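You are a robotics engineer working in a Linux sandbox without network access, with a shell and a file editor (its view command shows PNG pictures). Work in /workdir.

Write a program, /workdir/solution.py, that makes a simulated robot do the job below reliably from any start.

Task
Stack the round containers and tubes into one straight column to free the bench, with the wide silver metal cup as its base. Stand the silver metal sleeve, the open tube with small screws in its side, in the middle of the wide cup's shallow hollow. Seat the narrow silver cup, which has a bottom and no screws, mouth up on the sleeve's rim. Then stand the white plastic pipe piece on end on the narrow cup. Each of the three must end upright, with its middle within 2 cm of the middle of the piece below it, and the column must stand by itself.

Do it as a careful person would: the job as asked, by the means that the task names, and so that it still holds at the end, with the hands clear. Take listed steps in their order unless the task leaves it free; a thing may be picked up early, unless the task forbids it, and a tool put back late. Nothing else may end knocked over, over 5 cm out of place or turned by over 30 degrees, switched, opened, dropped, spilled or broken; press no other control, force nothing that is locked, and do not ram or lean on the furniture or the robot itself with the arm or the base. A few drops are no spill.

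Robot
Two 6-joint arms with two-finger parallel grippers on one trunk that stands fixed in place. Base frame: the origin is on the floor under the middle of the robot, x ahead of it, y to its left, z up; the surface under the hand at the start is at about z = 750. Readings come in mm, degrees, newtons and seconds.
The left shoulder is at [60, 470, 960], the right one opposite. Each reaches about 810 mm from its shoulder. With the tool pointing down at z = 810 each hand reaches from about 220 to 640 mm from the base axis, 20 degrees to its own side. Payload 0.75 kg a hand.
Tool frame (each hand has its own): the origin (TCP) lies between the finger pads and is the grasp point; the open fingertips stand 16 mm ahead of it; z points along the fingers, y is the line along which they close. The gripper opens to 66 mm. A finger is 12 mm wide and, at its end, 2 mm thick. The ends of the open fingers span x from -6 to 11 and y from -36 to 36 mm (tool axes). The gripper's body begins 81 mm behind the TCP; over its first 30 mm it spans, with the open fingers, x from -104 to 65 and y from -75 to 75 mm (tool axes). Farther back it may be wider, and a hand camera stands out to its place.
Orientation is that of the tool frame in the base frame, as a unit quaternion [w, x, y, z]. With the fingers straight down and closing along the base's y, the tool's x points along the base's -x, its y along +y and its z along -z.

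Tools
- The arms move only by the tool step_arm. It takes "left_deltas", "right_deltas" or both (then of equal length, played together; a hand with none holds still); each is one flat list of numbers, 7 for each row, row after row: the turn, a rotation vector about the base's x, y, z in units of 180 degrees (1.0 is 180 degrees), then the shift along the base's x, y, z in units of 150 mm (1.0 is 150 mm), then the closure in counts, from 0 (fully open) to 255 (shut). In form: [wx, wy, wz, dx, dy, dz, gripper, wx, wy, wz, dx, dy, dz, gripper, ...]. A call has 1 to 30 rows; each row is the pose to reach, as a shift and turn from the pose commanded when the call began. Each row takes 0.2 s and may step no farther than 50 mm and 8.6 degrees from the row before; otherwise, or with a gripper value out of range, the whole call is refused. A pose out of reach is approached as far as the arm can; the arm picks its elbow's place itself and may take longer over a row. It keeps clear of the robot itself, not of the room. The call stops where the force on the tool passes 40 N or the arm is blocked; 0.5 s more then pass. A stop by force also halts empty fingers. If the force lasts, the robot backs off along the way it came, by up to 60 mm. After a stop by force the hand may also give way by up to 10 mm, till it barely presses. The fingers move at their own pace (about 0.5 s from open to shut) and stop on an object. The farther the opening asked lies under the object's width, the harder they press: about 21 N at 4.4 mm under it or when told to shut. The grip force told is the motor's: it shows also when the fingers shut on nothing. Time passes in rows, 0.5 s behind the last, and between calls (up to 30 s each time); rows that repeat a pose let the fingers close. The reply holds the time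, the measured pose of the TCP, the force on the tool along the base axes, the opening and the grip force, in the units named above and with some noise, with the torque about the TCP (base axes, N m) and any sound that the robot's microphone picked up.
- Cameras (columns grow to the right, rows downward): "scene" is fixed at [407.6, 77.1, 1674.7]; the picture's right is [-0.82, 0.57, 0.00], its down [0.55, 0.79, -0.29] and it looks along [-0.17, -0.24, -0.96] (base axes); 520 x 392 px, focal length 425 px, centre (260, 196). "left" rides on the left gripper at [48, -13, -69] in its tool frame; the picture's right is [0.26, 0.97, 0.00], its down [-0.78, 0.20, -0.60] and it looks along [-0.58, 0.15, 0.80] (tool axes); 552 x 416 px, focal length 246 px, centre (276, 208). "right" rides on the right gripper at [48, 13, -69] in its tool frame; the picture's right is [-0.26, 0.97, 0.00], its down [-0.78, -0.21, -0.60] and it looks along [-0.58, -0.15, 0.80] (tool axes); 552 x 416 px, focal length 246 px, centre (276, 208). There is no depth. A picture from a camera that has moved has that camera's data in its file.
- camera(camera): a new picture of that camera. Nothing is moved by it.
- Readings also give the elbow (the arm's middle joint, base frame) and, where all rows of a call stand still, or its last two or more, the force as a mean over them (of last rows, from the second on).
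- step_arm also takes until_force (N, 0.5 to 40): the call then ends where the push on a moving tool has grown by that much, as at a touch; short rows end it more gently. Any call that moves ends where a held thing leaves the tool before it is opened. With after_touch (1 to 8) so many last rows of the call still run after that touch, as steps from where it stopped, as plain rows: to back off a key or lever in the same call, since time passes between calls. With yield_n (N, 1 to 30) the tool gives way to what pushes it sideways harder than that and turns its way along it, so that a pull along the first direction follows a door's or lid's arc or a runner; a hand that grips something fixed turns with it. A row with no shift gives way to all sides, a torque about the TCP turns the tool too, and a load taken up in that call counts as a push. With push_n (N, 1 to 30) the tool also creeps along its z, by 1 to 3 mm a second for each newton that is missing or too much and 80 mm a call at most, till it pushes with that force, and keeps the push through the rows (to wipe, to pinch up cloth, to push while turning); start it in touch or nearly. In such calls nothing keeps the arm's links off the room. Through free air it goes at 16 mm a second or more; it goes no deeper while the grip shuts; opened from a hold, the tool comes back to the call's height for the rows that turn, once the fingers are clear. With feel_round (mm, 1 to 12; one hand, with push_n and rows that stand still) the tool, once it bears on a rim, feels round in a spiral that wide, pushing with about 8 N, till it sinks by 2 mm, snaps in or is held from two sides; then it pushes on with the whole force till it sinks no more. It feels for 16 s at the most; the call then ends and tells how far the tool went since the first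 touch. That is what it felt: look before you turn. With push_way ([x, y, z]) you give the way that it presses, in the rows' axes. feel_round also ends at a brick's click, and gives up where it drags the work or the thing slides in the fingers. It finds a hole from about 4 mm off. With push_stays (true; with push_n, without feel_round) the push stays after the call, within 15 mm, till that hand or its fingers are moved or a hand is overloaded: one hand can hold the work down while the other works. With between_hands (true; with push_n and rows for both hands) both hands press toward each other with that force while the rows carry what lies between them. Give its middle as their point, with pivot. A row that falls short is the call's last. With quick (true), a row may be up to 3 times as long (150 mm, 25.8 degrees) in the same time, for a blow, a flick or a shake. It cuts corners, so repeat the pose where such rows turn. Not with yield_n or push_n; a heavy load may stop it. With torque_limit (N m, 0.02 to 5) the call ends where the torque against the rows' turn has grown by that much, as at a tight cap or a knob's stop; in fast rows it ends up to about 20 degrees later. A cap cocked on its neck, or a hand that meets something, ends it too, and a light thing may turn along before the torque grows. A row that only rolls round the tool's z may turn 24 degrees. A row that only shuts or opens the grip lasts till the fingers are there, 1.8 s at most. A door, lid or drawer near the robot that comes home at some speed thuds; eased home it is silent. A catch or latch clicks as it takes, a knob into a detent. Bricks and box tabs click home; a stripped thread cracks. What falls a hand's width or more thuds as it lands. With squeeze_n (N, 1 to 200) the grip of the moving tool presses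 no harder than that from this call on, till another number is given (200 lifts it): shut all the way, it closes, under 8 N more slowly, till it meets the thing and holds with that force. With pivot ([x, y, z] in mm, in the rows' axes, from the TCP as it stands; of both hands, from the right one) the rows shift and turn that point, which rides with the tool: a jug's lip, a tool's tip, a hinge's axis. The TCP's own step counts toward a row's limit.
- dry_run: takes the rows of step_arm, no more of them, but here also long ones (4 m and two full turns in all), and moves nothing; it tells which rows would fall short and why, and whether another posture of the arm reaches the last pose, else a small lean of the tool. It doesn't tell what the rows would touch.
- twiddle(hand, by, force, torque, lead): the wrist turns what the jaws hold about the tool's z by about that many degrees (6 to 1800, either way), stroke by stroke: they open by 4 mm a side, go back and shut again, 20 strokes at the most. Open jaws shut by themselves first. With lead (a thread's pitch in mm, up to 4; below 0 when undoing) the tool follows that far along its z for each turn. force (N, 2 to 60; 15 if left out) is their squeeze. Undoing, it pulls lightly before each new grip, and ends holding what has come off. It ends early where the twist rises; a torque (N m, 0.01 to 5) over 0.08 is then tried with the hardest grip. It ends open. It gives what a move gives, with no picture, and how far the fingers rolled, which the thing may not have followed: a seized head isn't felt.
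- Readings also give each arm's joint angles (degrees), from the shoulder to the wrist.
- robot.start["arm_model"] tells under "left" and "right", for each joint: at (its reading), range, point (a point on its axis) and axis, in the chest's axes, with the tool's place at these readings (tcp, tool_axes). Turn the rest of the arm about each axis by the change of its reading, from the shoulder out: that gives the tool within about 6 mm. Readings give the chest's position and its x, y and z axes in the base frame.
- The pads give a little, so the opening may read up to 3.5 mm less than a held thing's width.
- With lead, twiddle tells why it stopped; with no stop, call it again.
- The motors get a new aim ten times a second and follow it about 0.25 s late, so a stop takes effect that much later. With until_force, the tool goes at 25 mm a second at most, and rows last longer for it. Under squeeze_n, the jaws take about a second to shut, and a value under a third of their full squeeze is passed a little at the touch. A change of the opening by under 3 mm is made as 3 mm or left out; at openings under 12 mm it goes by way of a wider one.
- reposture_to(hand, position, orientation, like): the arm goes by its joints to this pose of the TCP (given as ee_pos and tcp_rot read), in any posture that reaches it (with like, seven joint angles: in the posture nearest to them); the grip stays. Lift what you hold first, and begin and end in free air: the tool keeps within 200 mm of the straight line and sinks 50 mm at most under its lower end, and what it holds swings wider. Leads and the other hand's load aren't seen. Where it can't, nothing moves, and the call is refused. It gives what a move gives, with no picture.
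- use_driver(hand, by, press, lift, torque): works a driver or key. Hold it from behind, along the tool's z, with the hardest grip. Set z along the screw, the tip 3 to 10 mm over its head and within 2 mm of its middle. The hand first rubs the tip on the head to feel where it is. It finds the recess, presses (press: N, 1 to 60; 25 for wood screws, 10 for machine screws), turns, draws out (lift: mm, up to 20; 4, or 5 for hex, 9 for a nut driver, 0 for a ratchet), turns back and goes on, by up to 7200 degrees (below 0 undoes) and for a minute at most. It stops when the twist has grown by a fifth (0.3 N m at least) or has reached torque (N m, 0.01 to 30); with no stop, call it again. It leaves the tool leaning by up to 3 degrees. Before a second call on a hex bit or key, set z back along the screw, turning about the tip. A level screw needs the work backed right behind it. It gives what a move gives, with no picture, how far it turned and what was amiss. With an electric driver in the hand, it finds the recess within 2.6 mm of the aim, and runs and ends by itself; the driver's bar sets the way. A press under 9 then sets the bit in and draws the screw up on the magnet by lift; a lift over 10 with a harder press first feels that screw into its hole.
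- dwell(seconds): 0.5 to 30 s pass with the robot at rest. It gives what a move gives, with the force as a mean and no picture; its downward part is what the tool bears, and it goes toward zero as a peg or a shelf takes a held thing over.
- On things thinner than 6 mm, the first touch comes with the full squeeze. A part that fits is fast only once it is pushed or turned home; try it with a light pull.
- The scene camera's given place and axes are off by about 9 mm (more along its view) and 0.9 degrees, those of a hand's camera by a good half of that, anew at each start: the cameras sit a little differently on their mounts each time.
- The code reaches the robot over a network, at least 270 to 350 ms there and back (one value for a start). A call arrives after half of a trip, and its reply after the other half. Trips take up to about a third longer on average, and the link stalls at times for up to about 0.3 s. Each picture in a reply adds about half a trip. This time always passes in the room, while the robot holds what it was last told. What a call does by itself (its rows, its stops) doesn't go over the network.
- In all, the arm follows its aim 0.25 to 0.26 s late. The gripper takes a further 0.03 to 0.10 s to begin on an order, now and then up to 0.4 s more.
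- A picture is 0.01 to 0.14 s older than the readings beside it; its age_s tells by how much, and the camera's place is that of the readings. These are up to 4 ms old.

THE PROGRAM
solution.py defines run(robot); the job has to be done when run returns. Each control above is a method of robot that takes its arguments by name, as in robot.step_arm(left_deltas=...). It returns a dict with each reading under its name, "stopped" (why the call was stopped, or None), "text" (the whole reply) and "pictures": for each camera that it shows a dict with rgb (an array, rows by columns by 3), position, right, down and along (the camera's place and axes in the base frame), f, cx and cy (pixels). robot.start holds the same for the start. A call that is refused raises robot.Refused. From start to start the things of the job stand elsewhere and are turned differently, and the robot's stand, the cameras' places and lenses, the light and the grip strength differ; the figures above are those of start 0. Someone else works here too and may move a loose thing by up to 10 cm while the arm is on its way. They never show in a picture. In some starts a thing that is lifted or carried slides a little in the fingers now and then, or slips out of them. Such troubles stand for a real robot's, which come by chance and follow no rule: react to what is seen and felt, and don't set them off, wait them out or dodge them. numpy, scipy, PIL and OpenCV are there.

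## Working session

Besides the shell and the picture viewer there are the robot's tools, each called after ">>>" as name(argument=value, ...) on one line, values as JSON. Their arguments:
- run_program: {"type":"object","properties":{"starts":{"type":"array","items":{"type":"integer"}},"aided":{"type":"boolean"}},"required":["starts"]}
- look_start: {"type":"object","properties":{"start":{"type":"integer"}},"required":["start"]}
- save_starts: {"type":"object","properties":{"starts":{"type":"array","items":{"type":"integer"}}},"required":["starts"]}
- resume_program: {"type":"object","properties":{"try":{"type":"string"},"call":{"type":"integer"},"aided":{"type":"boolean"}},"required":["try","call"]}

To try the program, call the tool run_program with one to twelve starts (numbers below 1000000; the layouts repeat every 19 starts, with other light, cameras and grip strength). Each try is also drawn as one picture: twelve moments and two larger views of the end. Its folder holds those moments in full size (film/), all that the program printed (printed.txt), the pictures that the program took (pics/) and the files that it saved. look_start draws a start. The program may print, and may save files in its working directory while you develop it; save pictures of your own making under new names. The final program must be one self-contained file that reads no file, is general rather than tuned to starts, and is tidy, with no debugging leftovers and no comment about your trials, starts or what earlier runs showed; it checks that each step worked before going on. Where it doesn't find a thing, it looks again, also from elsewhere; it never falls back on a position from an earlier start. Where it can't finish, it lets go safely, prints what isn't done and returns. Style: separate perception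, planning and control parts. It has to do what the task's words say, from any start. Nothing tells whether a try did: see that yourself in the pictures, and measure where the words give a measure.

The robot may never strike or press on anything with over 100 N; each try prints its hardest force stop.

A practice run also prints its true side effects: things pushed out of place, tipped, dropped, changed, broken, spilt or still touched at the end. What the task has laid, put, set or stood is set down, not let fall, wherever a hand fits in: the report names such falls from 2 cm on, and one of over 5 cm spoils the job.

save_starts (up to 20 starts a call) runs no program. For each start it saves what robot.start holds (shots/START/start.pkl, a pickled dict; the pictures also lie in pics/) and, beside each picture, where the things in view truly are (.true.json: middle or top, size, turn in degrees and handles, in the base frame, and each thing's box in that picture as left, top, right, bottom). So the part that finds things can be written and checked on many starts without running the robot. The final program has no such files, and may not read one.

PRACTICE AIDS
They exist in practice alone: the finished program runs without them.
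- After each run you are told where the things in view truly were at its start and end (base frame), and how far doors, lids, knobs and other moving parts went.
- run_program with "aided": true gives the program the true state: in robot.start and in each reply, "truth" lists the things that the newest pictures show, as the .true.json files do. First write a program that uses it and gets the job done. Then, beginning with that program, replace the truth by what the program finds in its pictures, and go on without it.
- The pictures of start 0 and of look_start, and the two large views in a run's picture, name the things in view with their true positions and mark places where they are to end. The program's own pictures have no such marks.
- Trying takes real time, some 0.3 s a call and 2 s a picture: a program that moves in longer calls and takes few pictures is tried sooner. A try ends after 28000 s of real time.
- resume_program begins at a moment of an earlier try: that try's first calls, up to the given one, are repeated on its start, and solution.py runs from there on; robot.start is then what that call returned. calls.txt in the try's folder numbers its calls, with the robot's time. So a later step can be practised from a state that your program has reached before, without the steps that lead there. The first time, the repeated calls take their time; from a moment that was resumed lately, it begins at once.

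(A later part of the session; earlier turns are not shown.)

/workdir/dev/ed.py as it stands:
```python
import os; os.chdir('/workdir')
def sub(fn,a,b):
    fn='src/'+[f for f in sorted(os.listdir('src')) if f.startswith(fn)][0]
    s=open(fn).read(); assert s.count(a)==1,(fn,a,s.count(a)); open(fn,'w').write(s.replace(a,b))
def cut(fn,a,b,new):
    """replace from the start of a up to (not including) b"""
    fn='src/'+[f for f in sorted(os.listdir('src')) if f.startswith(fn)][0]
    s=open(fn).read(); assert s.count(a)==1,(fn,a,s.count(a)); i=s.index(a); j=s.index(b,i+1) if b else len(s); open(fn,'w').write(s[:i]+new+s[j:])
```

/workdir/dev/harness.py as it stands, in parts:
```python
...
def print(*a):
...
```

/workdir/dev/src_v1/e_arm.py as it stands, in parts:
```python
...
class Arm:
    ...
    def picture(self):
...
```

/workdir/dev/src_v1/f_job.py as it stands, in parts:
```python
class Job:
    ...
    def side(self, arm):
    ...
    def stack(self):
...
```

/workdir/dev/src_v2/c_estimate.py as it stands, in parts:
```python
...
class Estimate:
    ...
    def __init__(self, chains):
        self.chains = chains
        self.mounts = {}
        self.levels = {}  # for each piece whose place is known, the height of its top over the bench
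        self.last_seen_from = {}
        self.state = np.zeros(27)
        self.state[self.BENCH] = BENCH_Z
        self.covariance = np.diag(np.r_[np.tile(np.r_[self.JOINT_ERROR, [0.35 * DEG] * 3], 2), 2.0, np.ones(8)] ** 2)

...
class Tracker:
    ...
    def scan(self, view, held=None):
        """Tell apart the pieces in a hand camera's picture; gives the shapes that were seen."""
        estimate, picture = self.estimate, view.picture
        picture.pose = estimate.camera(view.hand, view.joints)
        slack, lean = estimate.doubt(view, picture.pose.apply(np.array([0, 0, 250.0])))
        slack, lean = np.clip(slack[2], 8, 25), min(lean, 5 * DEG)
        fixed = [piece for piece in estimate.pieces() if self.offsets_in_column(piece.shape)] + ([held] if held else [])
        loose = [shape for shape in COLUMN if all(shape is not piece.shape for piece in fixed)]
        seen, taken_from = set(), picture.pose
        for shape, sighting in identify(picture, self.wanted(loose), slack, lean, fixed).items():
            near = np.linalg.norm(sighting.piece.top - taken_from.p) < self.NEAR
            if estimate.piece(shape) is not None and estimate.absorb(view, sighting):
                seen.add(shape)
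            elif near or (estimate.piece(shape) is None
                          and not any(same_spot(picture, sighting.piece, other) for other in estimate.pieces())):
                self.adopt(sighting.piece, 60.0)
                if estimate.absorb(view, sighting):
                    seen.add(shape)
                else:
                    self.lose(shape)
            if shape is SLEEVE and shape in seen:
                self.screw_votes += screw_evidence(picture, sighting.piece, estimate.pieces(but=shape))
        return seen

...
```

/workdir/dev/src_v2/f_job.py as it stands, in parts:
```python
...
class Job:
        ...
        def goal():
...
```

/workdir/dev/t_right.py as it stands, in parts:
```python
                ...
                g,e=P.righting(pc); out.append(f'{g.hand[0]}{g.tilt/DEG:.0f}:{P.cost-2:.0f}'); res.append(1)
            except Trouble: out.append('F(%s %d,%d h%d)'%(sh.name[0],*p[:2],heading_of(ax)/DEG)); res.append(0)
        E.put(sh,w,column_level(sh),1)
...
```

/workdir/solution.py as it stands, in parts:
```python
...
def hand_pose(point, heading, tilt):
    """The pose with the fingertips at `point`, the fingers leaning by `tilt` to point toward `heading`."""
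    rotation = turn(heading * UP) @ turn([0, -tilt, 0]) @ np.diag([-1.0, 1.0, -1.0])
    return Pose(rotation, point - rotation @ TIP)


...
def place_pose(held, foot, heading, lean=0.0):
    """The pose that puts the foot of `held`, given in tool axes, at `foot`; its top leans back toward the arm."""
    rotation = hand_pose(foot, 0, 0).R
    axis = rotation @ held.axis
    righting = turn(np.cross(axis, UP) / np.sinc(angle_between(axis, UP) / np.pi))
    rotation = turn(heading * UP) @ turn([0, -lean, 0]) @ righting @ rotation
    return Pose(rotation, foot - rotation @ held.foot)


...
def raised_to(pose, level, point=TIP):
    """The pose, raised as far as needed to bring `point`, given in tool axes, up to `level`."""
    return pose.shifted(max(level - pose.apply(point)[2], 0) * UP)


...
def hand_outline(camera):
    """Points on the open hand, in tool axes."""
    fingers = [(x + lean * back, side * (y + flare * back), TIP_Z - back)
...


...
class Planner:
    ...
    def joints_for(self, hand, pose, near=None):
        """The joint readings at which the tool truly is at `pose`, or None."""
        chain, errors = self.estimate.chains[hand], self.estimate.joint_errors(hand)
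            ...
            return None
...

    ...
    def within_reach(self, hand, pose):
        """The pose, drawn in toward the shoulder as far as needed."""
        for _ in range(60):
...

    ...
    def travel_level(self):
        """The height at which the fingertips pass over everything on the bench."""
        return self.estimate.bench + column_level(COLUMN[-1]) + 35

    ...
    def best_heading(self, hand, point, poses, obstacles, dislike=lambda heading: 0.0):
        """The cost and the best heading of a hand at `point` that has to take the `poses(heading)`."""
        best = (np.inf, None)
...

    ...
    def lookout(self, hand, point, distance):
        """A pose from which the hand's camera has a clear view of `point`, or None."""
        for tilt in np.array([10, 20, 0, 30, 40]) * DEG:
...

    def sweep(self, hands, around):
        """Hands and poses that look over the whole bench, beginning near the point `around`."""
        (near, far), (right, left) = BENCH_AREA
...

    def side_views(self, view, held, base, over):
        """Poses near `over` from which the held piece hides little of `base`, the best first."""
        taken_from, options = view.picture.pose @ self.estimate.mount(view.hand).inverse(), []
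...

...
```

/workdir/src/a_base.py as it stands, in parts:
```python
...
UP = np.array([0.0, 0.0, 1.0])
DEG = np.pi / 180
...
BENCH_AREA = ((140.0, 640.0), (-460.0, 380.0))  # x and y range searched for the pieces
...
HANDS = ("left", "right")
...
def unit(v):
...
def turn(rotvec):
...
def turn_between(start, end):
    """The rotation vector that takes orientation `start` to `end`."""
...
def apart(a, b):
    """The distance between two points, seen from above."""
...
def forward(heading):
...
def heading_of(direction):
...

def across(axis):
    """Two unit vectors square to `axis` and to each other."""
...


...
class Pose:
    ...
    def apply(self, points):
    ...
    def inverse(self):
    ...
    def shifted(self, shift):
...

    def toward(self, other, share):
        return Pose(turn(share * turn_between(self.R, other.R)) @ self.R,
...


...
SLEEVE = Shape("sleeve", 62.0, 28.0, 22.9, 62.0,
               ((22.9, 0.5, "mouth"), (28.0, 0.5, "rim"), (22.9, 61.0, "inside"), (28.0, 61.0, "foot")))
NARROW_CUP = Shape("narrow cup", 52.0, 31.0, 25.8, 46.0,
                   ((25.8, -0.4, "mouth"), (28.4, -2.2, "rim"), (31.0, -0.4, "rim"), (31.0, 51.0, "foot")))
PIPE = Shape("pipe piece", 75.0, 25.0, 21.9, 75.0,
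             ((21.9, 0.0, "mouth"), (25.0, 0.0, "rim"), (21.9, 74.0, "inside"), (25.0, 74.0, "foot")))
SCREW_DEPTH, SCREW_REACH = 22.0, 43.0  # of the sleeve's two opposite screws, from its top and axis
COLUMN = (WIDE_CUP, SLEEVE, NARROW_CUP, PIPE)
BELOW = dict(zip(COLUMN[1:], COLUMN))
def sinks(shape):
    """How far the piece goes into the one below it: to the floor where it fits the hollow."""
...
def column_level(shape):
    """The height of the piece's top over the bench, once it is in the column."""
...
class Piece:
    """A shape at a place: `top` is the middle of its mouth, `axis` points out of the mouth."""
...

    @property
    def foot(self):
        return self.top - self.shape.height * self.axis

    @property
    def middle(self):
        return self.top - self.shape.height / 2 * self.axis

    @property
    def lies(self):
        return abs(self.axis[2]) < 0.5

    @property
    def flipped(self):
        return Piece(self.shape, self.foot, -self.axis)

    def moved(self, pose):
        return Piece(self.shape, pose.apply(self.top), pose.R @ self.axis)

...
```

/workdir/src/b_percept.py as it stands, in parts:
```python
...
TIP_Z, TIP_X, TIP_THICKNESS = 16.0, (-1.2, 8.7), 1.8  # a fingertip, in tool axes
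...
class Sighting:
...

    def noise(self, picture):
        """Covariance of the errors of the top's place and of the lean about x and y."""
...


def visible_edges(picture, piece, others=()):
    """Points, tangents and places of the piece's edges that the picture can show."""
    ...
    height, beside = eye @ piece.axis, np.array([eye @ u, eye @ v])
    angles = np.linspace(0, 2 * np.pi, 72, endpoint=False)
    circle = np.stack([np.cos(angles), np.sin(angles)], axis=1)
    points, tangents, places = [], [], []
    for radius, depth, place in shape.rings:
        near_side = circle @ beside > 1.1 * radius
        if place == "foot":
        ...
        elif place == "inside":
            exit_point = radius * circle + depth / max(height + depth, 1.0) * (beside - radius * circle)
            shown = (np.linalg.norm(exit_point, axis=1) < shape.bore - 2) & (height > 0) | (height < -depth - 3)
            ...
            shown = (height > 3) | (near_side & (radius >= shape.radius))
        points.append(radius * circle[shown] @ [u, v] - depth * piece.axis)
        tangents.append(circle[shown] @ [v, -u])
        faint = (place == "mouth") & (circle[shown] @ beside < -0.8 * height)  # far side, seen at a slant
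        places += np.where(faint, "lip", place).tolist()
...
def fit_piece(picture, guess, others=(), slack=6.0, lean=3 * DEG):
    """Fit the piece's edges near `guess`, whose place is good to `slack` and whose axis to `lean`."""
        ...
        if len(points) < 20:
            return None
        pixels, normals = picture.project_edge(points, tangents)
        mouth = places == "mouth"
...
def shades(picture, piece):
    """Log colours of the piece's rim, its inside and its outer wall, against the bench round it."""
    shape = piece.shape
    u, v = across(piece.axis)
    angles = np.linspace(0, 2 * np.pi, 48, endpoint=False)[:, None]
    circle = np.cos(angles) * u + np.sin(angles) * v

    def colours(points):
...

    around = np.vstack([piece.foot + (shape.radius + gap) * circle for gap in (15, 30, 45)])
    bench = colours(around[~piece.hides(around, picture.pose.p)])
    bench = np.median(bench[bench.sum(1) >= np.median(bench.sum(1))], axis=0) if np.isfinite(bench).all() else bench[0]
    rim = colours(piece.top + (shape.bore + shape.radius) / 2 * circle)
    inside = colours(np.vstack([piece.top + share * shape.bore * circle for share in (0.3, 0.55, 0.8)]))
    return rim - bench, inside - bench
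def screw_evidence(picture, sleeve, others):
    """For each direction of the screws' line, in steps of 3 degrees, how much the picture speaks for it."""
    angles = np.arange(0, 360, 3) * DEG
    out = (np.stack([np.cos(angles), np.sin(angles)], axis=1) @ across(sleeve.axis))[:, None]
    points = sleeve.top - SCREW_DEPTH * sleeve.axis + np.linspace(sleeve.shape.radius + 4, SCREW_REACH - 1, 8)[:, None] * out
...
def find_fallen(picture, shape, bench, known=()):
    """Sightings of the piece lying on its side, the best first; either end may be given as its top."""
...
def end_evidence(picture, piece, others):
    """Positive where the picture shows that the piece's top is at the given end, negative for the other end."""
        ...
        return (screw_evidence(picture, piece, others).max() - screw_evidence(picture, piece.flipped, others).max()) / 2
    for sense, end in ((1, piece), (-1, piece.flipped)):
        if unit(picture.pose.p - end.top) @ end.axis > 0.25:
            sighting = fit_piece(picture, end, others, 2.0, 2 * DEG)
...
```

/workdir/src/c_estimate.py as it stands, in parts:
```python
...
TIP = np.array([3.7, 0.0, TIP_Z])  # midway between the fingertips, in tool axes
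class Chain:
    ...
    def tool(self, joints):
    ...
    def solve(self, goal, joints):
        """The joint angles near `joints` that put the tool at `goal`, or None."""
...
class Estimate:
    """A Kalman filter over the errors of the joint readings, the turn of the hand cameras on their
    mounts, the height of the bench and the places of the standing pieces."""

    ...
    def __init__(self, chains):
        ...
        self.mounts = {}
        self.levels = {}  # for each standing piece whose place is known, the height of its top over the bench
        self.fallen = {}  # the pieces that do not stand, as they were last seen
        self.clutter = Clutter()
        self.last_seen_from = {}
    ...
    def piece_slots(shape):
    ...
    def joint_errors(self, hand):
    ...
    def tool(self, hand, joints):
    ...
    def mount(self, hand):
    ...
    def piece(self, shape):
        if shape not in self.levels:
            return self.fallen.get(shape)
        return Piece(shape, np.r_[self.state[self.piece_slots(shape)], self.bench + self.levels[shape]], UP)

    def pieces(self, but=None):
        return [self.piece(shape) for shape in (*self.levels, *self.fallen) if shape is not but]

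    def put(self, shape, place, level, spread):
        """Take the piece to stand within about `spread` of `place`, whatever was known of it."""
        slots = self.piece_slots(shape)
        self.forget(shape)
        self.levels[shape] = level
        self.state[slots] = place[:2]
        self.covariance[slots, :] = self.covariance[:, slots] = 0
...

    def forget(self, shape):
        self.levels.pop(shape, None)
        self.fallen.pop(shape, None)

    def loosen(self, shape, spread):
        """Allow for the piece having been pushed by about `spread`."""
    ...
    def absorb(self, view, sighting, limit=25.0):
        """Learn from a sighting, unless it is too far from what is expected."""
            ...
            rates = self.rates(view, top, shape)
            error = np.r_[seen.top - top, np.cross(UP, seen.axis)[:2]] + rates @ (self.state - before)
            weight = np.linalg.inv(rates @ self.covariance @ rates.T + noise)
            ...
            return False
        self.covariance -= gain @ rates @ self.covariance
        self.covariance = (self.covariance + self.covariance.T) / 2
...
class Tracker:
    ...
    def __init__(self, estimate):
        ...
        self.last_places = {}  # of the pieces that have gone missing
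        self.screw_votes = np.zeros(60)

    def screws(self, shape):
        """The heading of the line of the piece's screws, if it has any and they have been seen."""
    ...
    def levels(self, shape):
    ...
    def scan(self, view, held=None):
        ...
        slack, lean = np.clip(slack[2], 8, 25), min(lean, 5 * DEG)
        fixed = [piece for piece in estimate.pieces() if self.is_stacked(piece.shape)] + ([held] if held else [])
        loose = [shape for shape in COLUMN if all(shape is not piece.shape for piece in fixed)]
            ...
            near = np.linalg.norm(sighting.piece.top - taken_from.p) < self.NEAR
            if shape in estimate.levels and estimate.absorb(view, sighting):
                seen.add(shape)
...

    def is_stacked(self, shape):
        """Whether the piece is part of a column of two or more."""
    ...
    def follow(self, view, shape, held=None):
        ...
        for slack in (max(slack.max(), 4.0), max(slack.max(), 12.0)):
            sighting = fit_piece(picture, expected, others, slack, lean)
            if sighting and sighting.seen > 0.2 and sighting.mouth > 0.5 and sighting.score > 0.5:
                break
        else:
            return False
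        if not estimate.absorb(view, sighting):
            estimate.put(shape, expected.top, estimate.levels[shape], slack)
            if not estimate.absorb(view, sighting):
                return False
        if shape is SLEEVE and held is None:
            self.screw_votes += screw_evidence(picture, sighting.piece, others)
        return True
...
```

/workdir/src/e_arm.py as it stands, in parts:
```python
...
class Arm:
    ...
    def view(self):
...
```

```bash
cd /workdir; export OMP_NUM_THREADS=1 OPENBLAS_NUM_THREADS=1; cat > src/d_plan.py <<'E'
# ======================================================================================
# Planning
# ======================================================================================

GRIP_DEPTH = 21.0   # of the fingertips under a standing piece's top
STAND_OFF = 85.0    # along the fingers, for a close look at a piece
LOOK_OFF = 170.0    # along the fingers, for a first look at it
CARRY_GAP = 18.0    # between a carried piece and another that it passes over
LOW_GAP = 28.0      # between a carried piece and the bench, or another that it passes by
ENTRY_LEAN = 15 * DEG         # of a piece that is led into a close hollow
INNER_BENCH = (300.0, 440.0)  # the range of x in which a piece is best put down
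RIGHTING_TILTS = np.array([-30, 45, -37, 53]) * DEG  # of fingers that can stand a lying piece up by a quarter turn
SHIFTING_TILTS = np.array([15, 30, -15]) * DEG       # of fingers that can only lay it elsewhere


def hand_pose(point, heading, tilt):
    """The pose with the fingertips at `point`, the fingers leaning by `tilt` to point toward `heading`."""
    rotation = turn(heading * UP) @ turn([0, -tilt, 0]) @ np.diag([-1.0, 1.0, -1.0])
    return Pose(rotation, point - rotation @ TIP)


def place_pose(held, foot, heading, lean=0.0):
    """The pose that puts the foot of `held`, given in tool axes, at `foot`; its top leans back toward the arm."""
    ahead = unit(np.cross([0.0, 1.0, 0.0], held.axis))
    rotation = turn(heading * UP) @ turn([0, -lean, 0]) @ np.array([ahead, np.cross(held.axis, ahead), held.axis])
    return Pose(rotation, foot - rotation @ held.foot)


def backed_off(pose, distance):
    return pose.shifted(-distance * pose.R[:, 2])


def raised_to(pose, level, point=TIP):
    """The pose, raised as far as needed to bring `point`, given in tool axes, up to `level`."""
    return pose.shifted(max(level - pose.apply(point)[2], 0) * UP)


def coming_and_going(pose):
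    """The poses that a hand passes through when it takes or leaves a piece at `pose`."""
    return [pose, backed_off(pose, STAND_OFF / 2), backed_off(pose, STAND_OFF), pose.shifted(2 * LOW_GAP * UP)]


def shortfall(wanted, value, scale):
    """The cost of `value` being under `wanted`, or over it where `scale` is negative."""
    return max((wanted - value) / scale, 0) ** 2


def cheaper(*options):
    return min(options, key=lambda option: option[0])


def fits_closely(shape):
    return 0 < BELOW[shape].bore - shape.radius < 3


def hand_outline(camera):
    """Points on the open hand, in tool axes."""
    fingers = [(x + lean * back, side * (y + flare * back), TIP_Z - back)
               for back in range(0, 81, 16) for x, lean in ((-6, -0.2), (11, 0.2)) for side in (-1, 1)
               for y, flare in ((33, 0.1), (36, 0.42))]
    body = [(x, y, z) for x in np.linspace(-104, 65, 8) for y in np.linspace(-75, 75, 7) for z in (-81, -111)]
    wrist = [(x, y, z) for x in (-50, 0, 50) for y in (-50, 0, 50) for z in (-150, -200, -240)]
    lens = camera + [(x, y, z) for x in (-18, 18) for y in (-22, 0, 22) for z in (-20, 5)]
    return np.vstack([fingers, body, wrist, lens])


@dataclass(frozen=True)
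class Grip:
    """How a hand takes a piece: across its axis, near its top or, with `by_foot`, near its foot."""
    hand: str
    tilt: float
    heading: float = 0.0  # of no account on a lying piece, where the fingers point toward the other end
    by_foot: bool = False

    def pose(self, piece):
        piece = piece.flipped if self.by_foot else piece
        if piece.lies:
            return backed_off(hand_pose(piece.top - 9.5 * piece.axis, heading_of(-self.tilt * piece.axis), self.tilt), -7)
        pose = hand_pose(piece.top - 0.6 * GRIP_DEPTH * UP, self.heading, self.tilt)
        return backed_off(pose, -0.4 * GRIP_DEPTH / np.cos(self.tilt))

    def held(self, piece, pose=None):
        """The piece in tool axes, centred between the fingers.  Either end of the pipe will do for its top."""
        held = piece.moved((pose or self.pose(piece)).inverse())
        held = held.flipped if self.by_foot and piece.shape is PIPE else held
        return Piece(held.shape, held.top * [1, 0, 1], unit(held.axis * [1, 0, 1]))

    def resembles(self, other):
        return other is not None and replace(other, heading=self.heading) == self and abs(other.heading - self.heading) < 6 * DEG


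@dataclass(frozen=True)
class Seat:
    """Where and how a held piece is set down; it lies on its side where `lean` is a quarter turn."""
    foot: np.ndarray
    heading: float
    lean: float = 0.0

    def pose(self, held, height=0.0):
        return place_pose(held, self.foot + height * UP, self.heading, self.lean)


class Planner:
    def __init__(self, estimate):
        self.estimate = estimate

    # ---- what an arm can do ----

    def joints_for(self, hand, pose, near=None):
        """The joint readings at which the tool truly is at `pose`, or None."""
        chain, errors = self.estimate.chains[hand], self.estimate.joint_errors(hand)
        if self.stretch(hand, pose) > 0.998:
            return None
        joints = chain.solve(pose, chain.home if near is None else near + errors)
        return None if joints is None else joints - errors

    def posture(self, hand, pose, near=None):
        """Like `joints_for`, but with the wrist always bent the same way."""
        joints = self.joints_for(hand, pose, near)
        if joints is None:
            return None
        if np.sin(joints[4]) < 0:
            joints = joints * [1, 1, 1, 1, -1, 1] + np.array([0, 0, 0, np.pi, 0, np.pi])
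        return (joints + np.pi) % (2 * np.pi) - np.pi

    def stretch(self, hand, pose):
        chain = self.estimate.chains[hand]
        return np.linalg.norm(pose.apply(chain.wrist) - chain.shoulder) / chain.span

    def bearing(self, hand, point):
        return heading_of(point - self.estimate.chains[hand].shoulder)

    def within_reach(self, hand, pose, stretch=0.975):
        """The pose, drawn in toward the shoulder as far as needed."""
        chain = self.estimate.chains[hand]
        wrist = pose.apply(chain.wrist) - chain.shoulder
        excess = np.linalg.norm(wrist[:2]) - np.sqrt(max((stretch * chain.span) ** 2 - wrist[2] ** 2, 0))
        return pose.shifted(-max(excess, 0) * forward(heading_of(wrist)))

    def strain(self, hand, poses, obstacles):
        """How awkward these poses are: near the arm's limits or near other things; infinite if one is impossible."""
        limits, bench = self.estimate.chains[hand].limits, self.estimate.bench
        stretch = max(self.stretch(hand, pose) for pose in poses)
        if stretch > 0.985:
            return np.inf
        outline = hand_outline(self.estimate.mount(hand).p)
        points = np.vstack([pose.apply(outline) for pose in poses])
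        room = min([piece.distance(points).min() for piece in obstacles] + [2 * (points[:, 2].min() - bench - 4)])
        if room < 3:
            return np.inf
        joints, bend = None, np.inf
        for pose in poses:
            joints = self.posture(hand, pose, joints)
            if joints is None or abs(joints[3]) > 110 * DEG or joints[4] < 12 * DEG \
                    or min((joints - limits[:, 0]).min(), (limits[:, 1] - joints).min()) < 6 * DEG:
                return np.inf
            bend = min(bend, joints[4])
        return (shortfall(0.93, stretch, -0.03) + shortfall(30, room, 10) + shortfall(30 * DEG, bend, 10 * DEG)
                + 4 * np.log1p(shortfall(20, self.estimate.clutter.distance(points, bench), 20)))

    def best_heading(self, hand, point, poses, obstacles, dislike=lambda heading: 0.0):
        """The cost and the best heading of a hand at `point` that has to take the `poses(heading)`."""
        best = (np.inf, None)
        for swing in sorted(np.arange(-100, 101, 10) * DEG, key=abs):
            heading = self.bearing(hand, point) + swing
            cost = (swing / (50 * DEG)) ** 2 + 0.5 * (heading / (90 * DEG)) ** 2
            if cost < best[0]:
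                cost += self.strain(hand, poses(heading), obstacles)
            if cost < best[0]:
                best = cheaper(best, (cost + dislike(heading), heading))
        return best

    # ---- ways ----

    def carry_level(self, shape):
        """The height at which the foot of this piece passes over all the others."""
        return max([other.top[2] for other in self.estimate.pieces(but=shape)] + [self.estimate.bench + PIPE.height]) + CARRY_GAP

    def travel_level(self):
        """The height at which the fingertips pass over everything on the bench."""
        return self.estimate.bench + column_level(COLUMN[-1]) + 35

    def way(self, hand, start, goal):
        """Poses on the straight line to the goal; in a wide turn the hand turns as its joints would."""
        shares = np.linspace(0, 1, 41)
        poses = [start.toward(goal, share) for share in shares]
        first, last = self.posture(hand, start), self.posture(hand, goal)
        if first is None or last is None or np.abs(last - first).max() < 40 * DEG:
            return poses
        return [Pose(self.estimate.tool(hand, first + share * (last - first)).R, pose.p) for share, pose in zip(shares, poses)]

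    def clearing(self, hand, held, pose):
        """How far the pose has to be raised for the hand and `held`, given in tool axes, to pass over what is near."""
        bench, lifts = self.estimate.bench, []
        for points, gap, margin in ((held.outline, LOW_GAP, LOW_GAP), (hand_outline(self.estimate.mount(hand).p), 15, 5)):
            points = pose.apply(points)
            floor = np.full(len(points), bench + gap)
            for other in self.estimate.pieces(but=held.shape):
                near = np.linalg.norm((points - other.middle)[:, :2], axis=1) < other.spread + margin
                floor[near] = np.maximum(floor[near], other.outline[:, 2].max() + min(gap, CARRY_GAP))
            lifts.append((floor - points[:, 2]).max())
        return max(lifts)

    def carrying(self, hand, held, start, goal):
        """Poses that take `held` to the goal: low over the bench, and higher only where something is in the way."""
        way = self.way(hand, start, goal)
        heights = np.array([pose.p[2] + self.clearing(hand, held, pose) for pose in way])
        heights[[0, -1]] = start.p[2], goal.p[2]
        run = np.linspace(0, start.distance(goal), len(way))
        heights = (heights - 2.5 * np.abs(run - run[:, None])).max(axis=1)
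        heights = np.minimum(np.maximum.accumulate(heights), np.maximum.accumulate(heights[::-1])[::-1])
        return [start, *(Pose(pose.R, np.r_[pose.p[:2], height]) for pose, height in zip(way, heights)), goal]

    # ---- standing pieces ----

    def picking(self, hand, piece, tilt, screws, former):
        """The cost and the best heading for taking the piece at this tilt, with the fingers clear of its screws."""
        def dislike(heading):
            change = 0.0 if former is None or Grip(hand, tilt, heading).resembles(former) else 0.6
            off_screws = np.pi / 2 if screws is None else np.arcsin(abs(np.cos(heading - screws)))
            return np.inf if off_screws < 33 * DEG else change + shortfall(55 * DEG, off_screws, 20 * DEG)

        return self.best_heading(hand, piece.top, lambda heading: coming_and_going(Grip(hand, tilt, heading).pose(piece)),
                                 self.estimate.pieces(but=piece.shape), dislike)

    def placing(self, hand, held, foot):
        """The cost and the best heading for standing `held`, given in tool axes, on the column at `foot`."""
        def poses(heading):
            pose = place_pose(held, foot, heading)
            over = raised_to(pose, self.carry_level(held.shape), held.foot)
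            leaning = [place_pose(held, foot + sinks(held.shape) * UP, heading, ENTRY_LEAN)] * fits_closely(held.shape)
            return [pose, backed_off(pose, STAND_OFF), over] + leaning

        beside = [other for other in self.estimate.pieces(but=held.shape) if apart(other.top, foot) > 25]
        return self.best_heading(hand, foot, poses, beside)

    def grip(self, piece, foot, screws=None, former=None):
        """The best way to take `piece` so that it can be stood at `foot`, or None; a `former` choice is favoured."""
        best = (np.inf, None)
        for tilt, hand in product(sorted(np.arange(5, 51, 5) * DEG, key=lambda tilt: abs(tilt - 16 * DEG)), HANDS):
            cost = ((tilt - 16 * DEG) / (14 * DEG)) ** 2 + (former is not None and former.hand != hand)
            if cost < best[0]:
                more, heading = self.picking(hand, piece, tilt, screws, former)
                cost, grip = cost + more, Grip(hand, tilt, heading)
            if cost < best[0]:
                best = cheaper(best, (cost + self.placing(hand, grip.held(piece), foot)[0], grip))
        self.cost = best[0]  # DEV
        return best[1]

    # ---- pieces that have fallen over, and pieces that have to go back on the bench ----

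    def lying_grips(self, piece, tilts, ends=(False, True)):
        """The costs and the grips that can take a lying piece, the best first."""
        others = self.estimate.pieces(but=piece.shape)
        grips = [Grip(hand, tilt, by_foot=by_foot) for tilt, hand, by_foot in product(tilts, HANDS, ends)]
        options = [(self.strain(grip.hand, coming_and_going(grip.pose(piece)), others), grip) for grip in grips]
        return sorted((option for option in options if option[0] < np.inf), key=lambda option: option[0])

    def righting(self, piece, former=None):
        """The best way to take a lying piece so that it can be stood up, or else be laid where it can; or None."""
        best = (np.inf, None)
        for cost, grip in self.lying_grips(piece, [*RIGHTING_TILTS, *SHIFTING_TILTS]):
            cost += 3 * (former is not None and not grip.resembles(former))
            if cost < best[0]:
                more, _ = self.resting(grip.hand, grip.held(piece), piece.middle, best[0] - cost)
                best = cheaper(best, (cost + more, grip))
        self.cost = best[0]  # DEV
        return best[1]

    def resting(self, hand, held, near, limit=np.inf):
        """The cost and the best seat on the bench for `held`: upright, or else lying where it is easy to stand up."""
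        best, others, bench = (np.inf, None), self.estimate.pieces(but=held.shape), self.estimate.bench
        spots = [(0, 0), *product((50, 100, 160), np.arange(0, 360, 45) * DEG)]
        for lean, (distance, angle) in product((0.0, np.pi / 2, -np.pi / 2), spots):
            spot = np.r_[near[:2], bench] + distance * forward(angle)
            room = min([apart(spot, other.middle) - other.spread for other in others]
                       + [self.estimate.clutter.distance(spot[None], bench)]) - held.shape.radius
            cost = distance / 60 + shortfall(50, room, 20) + shortfall(INNER_BENCH[1], spot[0], -40) + 8 * bool(lean)
            if cost > min(best[0], limit) or (distance and (room < 30 or spot[0] < min(near[0], INNER_BENCH[0]))):
                continue

            def seat(heading):
                lying = held.shape.radius * UP + np.sign(lean) * held.shape.height / 2 * forward(heading)
                return Seat(spot + bool(lean) * lying, heading, lean)

            def still_to_do(heading):
                options = self.lying_grips(held.moved(seat(heading).pose(held)), RIGHTING_TILTS, [False]) if lean else [(0,)]
                return 2 * options[0][0] if options else np.inf

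            more, heading = self.best_heading(hand, spot, lambda heading: coming_and_going(seat(heading).pose(held)),
                                              others, still_to_do)
            if cost + more < best[0]:
                best = (cost + more, seat(heading))
        return best

    # ---- places to look from ----

    def lookout(self, hand, point, distance):
        """A pose from which the hand's camera has a clear view of `point`, or None."""
        for tilt in np.array([10, 20, 0, 30, 40]) * DEG:
            pose = raised_to(backed_off(hand_pose(point, 0.6 * self.bearing(hand, point), tilt), distance), self.travel_level())
            if self.strain(hand, [pose], ()) < 1.5:
                return pose
        return None

    def end_view(self, hand, piece):
        """A pose from which the hand's camera sees one end of a lying piece, or None."""
        poses = [backed_off(Grip(hand, tilt * DEG, by_foot=by_foot).pose(piece), 150)
                 for tilt, by_foot in product((35, 25, -42), (False, True))]
        return cheaper((np.inf, None), *((self.strain(hand, [pose], self.estimate.pieces()), pose) for pose in poses))[1]

    def sweep(self, hands, around):
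        """Hands and poses that look over the whole bench, beginning near the point `around`."""
        (near, far), (right, left) = BENCH_AREA
        points = [np.array([x, y, self.estimate.bench + 60]) for x in np.linspace(near + 60, far - 110, 4)
                  for y in np.linspace(right + 150, left - 150, 4)]
        for point in [np.r_[around[:2], self.estimate.bench + 60]] + sorted(points, key=lambda p: apart(p, around)):
            hand = min(hands, key=lambda hand: apart(point, self.estimate.chains[hand].shoulder))
            pose = self.lookout(hand, point, 210.0)
            if pose:
                yield hand, pose

    def side_views(self, view, held, base, over):
        """Poses near `over` from which the held piece hides little of `base`, the best first."""
        taken_from, options = view.picture.pose @ self.estimate.mount(view.hand).inverse(), []
        for ahead, aside, up in product((-40, -20, 0, 20), (-80, -60, -40, 40, 60, 80), (0, 25)):
            pose = over.shifted(ahead * np.cross(over.R[:, 1], UP) + aside * over.R[:, 1] + up * UP)
            places = visible_edges(view.picture, base.moved(taken_from @ pose.inverse()), [held.moved(taken_from)])[2]
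            detour = 0.25 * np.linalg.norm(pose.p - over.p) + 0.1 * apart(pose.p, taken_from.p)
            options.append(((places == "mouth").sum() + 0.2 * len(places) - detour, pose))
        for _, pose in sorted(options, key=lambda option: -option[0]):
            if self.strain(view.hand, [pose], self.estimate.pieces()) < np.inf:
                yield pose


E
python - <<'E'
exec(open('/workdir/dev/ed.py').read())
sub('a','''    def toward(self, other, share):''','''    def distance(self, other):
        """The length of the way to another pose; a turn counts as the arc that it makes at 250 mm."""
        return max(np.linalg.norm(other.p - self.p), 250 * np.linalg.norm(turn_between(self.R, other.R)))

    def toward(self, other, share):''')
sub('a','''    def moved(self, pose):
        return Piece(''','''    @property
    def outline(self):
        """Points round both ends."""
        ring = self.shape.radius * circle(16) @ across(self.axis)
        return np.vstack([self.top + ring, self.foot + ring])

    @property
    def spread(self):
        """How far it reaches out from its middle, seen from above."""
        radius = SCREW_REACH if self.shape is SLEEVE else self.shape.radius
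        return float(np.hypot(radius, self.shape.height / 2)) if self.lies else radius

    def moved(self, pose):
        return Piece(''')
sub('a','''def across(axis):''','''def circle(count):
    angles = np.linspace(0, 2 * np.pi, count, endpoint=False)
    return np.stack([np.cos(angles), np.sin(angles)], axis=1)


def across(axis):''')
sub('b','''    angles = np.linspace(0, 2 * np.pi, 72, endpoint=False)
    circle = np.stack([np.cos(angles), np.sin(angles)], axis=1)
    points, tangents, places = [], [], []
    for radius, depth, place in shape.rings:
        near_side = circle @ beside > 1.1 * radius''','''    ring, points, tangents, places = circle(72), [], [], []
    for radius, depth, place in shape.rings:
        near_side = ring @ beside > 1.1 * radius''')
sub('b','''exit_point = radius * circle + depth / max(height + depth, 1.0) * (beside - radius * circle)''','''exit_point = radius * ring + depth / max(height + depth, 1.0) * (beside - radius * ring)''')
sub('b','''radius * circle[shown] @ [u, v]''','''radius * ring[shown] @ [u, v]''')
sub('b','''tangents.append(circle[shown] @''','''tangents.append(ring[shown] @''')
sub('b','''(circle[shown] @ beside''','''(ring[shown] @ beside''')
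sub('b','''    """Log colours of the piece's rim, its inside and its outer wall, against the bench round it."""
    shape = piece.shape
    u, v = across(piece.axis)
    angles = np.linspace(0, 2 * np.pi, 48, endpoint=False)[:, None]
    circle = np.cos(angles) * u + np.sin(angles) * v
''','''    """Log colours of the piece's rim and of its inside, against the bench round it."""
    shape, ring = piece.shape, circle(48) @ across(piece.axis)
''')
sub('b','''(shape.radius + gap) * circle''','''(shape.radius + gap) * ring''')
sub('b','''shape.radius) / 2 * circle)''','''shape.radius) / 2 * ring)''')
sub('b','''shape.bore * circle for''','''shape.bore * ring for''')
sub('b','''    angles = np.arange(0, 360, 3) * DEG
    out = (np.stack([np.cos(angles), np.sin(angles)], axis=1) @ across(sleeve.axis))[:, None]''','''    out = (circle(120) @ across(sleeve.axis))[:, None]''')
sub('b','''    def noise(self, picture):''','''    @property
    def is_clear(self):
        return self.body > 0.5 if self.piece.lies else self.seen > 0.2 and min(self.mouth, self.score) > 0.5

    def noise(self, picture):''')
sub('c','''        self.levels = {}  # for each standing piece whose place is known, the height of its top over the bench
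        self.fallen = {}  # the pieces that do not stand, as they were last seen
''','''        self.levels = {}  # for each piece whose place is known, the height of its top over the bench
        self.axes = {}    # and its axis, which is either upright or level
''')
sub('c','''the places of the standing pieces."""''','''the places of the pieces."""''')
sub('c','''            return self.fallen.get(shape)
        return Piece(shape, np.r_[self.state[self.piece_slots(shape)], self.bench + self.levels[shape]], UP)''','''            return None
        return Piece(shape, np.r_[self.state[self.piece_slots(shape)], self.bench + self.levels[shape]], self.axes[shape])''')
sub('c','''(*self.levels, *self.fallen)''','''self.levels''')
sub('c','''    def put(self, shape, place, level, spread):
        """Take the piece to stand within about `spread` of `place`, whatever was known of it."""''','''    def put(self, shape, place, level, spread, axis=UP):
        """Take the piece's top to be within about `spread` of `place`, whatever was known of it."""''')
sub('c','''        self.forget(shape)
        self.levels[shape] = level
''','''        self.levels[shape], self.axes[shape] = level, axis
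''')
sub('c','''        self.fallen.pop(shape, None)
''','')
sub('c','''    def forget(self, shape):''','''    def lay(self, piece, spread):
        self.put(piece.shape, piece.top, piece.shape.radius, spread, forward(heading_of(piece.axis)))

    def forget(self, shape):''')
sub('c','''            error = np.r_[seen.top - top, np.cross(UP, seen.axis)[:2]] + rates''','''            axis = forward(heading_of(seen.axis)) if seen.lies else UP
            error = np.r_[seen.top - top, np.cross(axis, seen.axis)[:2]] + rates''')
sub('c','''        self.covariance -= gain''','''        self.axes[shape] = axis
        self.covariance -= gain''')
sub('c','''        self.screw_votes = np.zeros(60)
''','''        self.mirages = []      # places where a lying piece seemed to be and was not
        self.screw_votes = np.zeros(60)
        self.end_votes = {}    # for each lying piece, how surely its top is the end that is taken for it
''')
sub('c','''if self.is_stacked(piece.shape)]''','''if piece.lies or self.is_stacked(piece.shape)]''')
sub('c','''            if shape in estimate.levels and estimate.absorb(view, sighting):''','''            if estimate.piece(shape) is not None and estimate.absorb(view, sighting):''')
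sub('c','''    def is_stacked(self, shape):''','''    def scan_fallen(self, view, shape):
        """Look for the piece lying on its side."""
        estimate = self.estimate
        for sighting in find_fallen(view.picture, shape, estimate.bench, estimate.pieces()):
            if sighting.body > 0.6 and all(apart(sighting.piece.middle, place) > 15 for place in self.mirages):
                estimate.lay(sighting.piece, 60.0)
                if estimate.absorb(view, sighting):
                    self.end_votes[shape] = 0.0
                    self.weigh_ends(view.picture, sighting.piece)
                    return
                estimate.forget(shape)

    def weigh_ends(self, picture, piece):
        """Take the other end of a lying piece for its top where the pictures speak for that."""
        shape = piece.shape
        votes = self.end_votes.get(shape, 0.0) + end_evidence(picture, piece, self.estimate.pieces(but=shape))
        print("   ends", votes)  # DEV
        if votes < 0:
            self.estimate.lay(self.estimate.piece(shape).flipped, 4.0)
        self.end_votes[shape] = abs(votes)

    def is_stacked(self, shape):''')
sub('c','''            sighting = fit_piece(picture, expected, others, slack, lean)
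            if sighting and sighting.seen > 0.2 and sighting.mouth > 0.5 and sighting.score > 0.5:
                break
        else:
            return False
        if not estimate.absorb(view, sighting):
            estimate.put(shape, expected.top, estimate.levels[shape], slack)
            if not estimate.absorb(view, sighting):
                return False
        if shape is SLEEVE and held is None:
''','''            sighting = fit_piece(picture, expected, others, slack, 6 * DEG if expected.lies else lean)
            if sighting and sighting.is_clear:
                break
        else:
            return False
        if not estimate.absorb(view, sighting):
            estimate.loosen(shape, slack)
            if not estimate.absorb(view, sighting):
                return False
        if expected.lies:
            self.weigh_ends(picture, sighting.piece)
        elif shape is SLEEVE and held is None:
''')
sub('b','''    for sense, end in ((1, piece), (-1, piece.flipped)):
        if unit''','''    for sense, end in ((1, piece), (-1, piece.flipped)):
        if piece.shape is NARROW_CUP and unit''')
E
sed -i 's/g,e=P.righting(pc); out.append(f.{g.hand\[0\]}{g.tilt\/DEG:.0f}:{P.cost-2:.0f}.); res.append(1)/g=P.righting(pc) or 1\/0; out.append(f"{g.hand[0]}{g.tilt\/DEG:.0f}{"f"*g.by_foot}:{P.cost:.0f}"); res.append(1)/; s/except Trouble/except ZeroDivisionError/' dev/t_right.py; time python dev/t_right.py
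```

```text
0 r-30:2 r53:1 r-30:1 r15f:8 l-15f:9 l15:8 l-15f:2 l-37f:2 l-15:2 2.9s
1 r15f:10 r53:1 l-30:5 l53:1 l-37f:2 l-15f:1 2.0s
2 r-15:8 r-15f:15 l15:9 l15:16 l-15:1 r-30f:1 3.4s
3 r53:0 r53:0 l15:10 l-15f:8 l-30:3 l-37f:2 l-15f:1 2.2s
4 r53:0 r-30:1 r-15f:10 l-30:1 2.8s
5 r-15:6 r-30:1 r-37:1 l15:8 l-15f:10 l-15f:10 F(p 466,-126 h23) 4.8s
6 r-15:4 F(n 589,13 h-178) l-15f:1 r-15f:1 r-15:1 3.6s
7 r53:0 r-37:2 r-30:1 l15:10 l-15f:10 l-15:2 l53:1 l-15f:1 r-15f:1 3.3s
8 r-30:3 r-15:8 l-30:1 l15:8 l-37:2 l-37:8 l-30:2 1.6s
9 r-30:1 r-30:4 F(s 516,-119 h153) l-30:1 l-37:1 r45f:10 r15f:9 r-30f:2 r-15:2 1.8s
10 r-37:1 r53:1 r45:0 r-15f:9 l-37:1 l15:17 l15:9 l-15f:10 l-15f:1 3.2s
11 r-30:2 F(s 450,-158 h-152) r-37:2 r15:9 r-30:5 r53f:10 l15f:12 r-15:1 2.9s
12 r-15f:9 r-37:1 l-37:10 l45f:15 l-37:3 l-15:1 l-37f:5 1.5s
13 r-15:5 r-15f:11 l-30:7 l-37:8 l-15f:1 1.8s
14 r-15f:9 r15f:11 l-30:5 F(p 432,-8 h9) F(p 415,18 h-170) l-15:8 1.0s
15 r-15:5 r53:1 r-37:3 l-37:1 l15:11 l-15f:13 F(n 568,40 h23) l-15:1 l-15f:1 l-15f:1 l-15:1 3.1s
16 r-37:2 r-15:4 r15f:10 r-30:4 r15f:9 r30f:16 l-15:1 l-15:1 l-15:1 3.4s
17 r15:9 l15f:15 F(n 488,64 h-3) l15:10 l-15:1 3.1s
18 r-15f:9 r-15:6 r-15f:9 l-37:1 l53:1 l-37f:3 l-15f:1 3.2s
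0.9411764705882353 136
real	6m13.717s
user	6m11.373s
sys	0m0.165s
```

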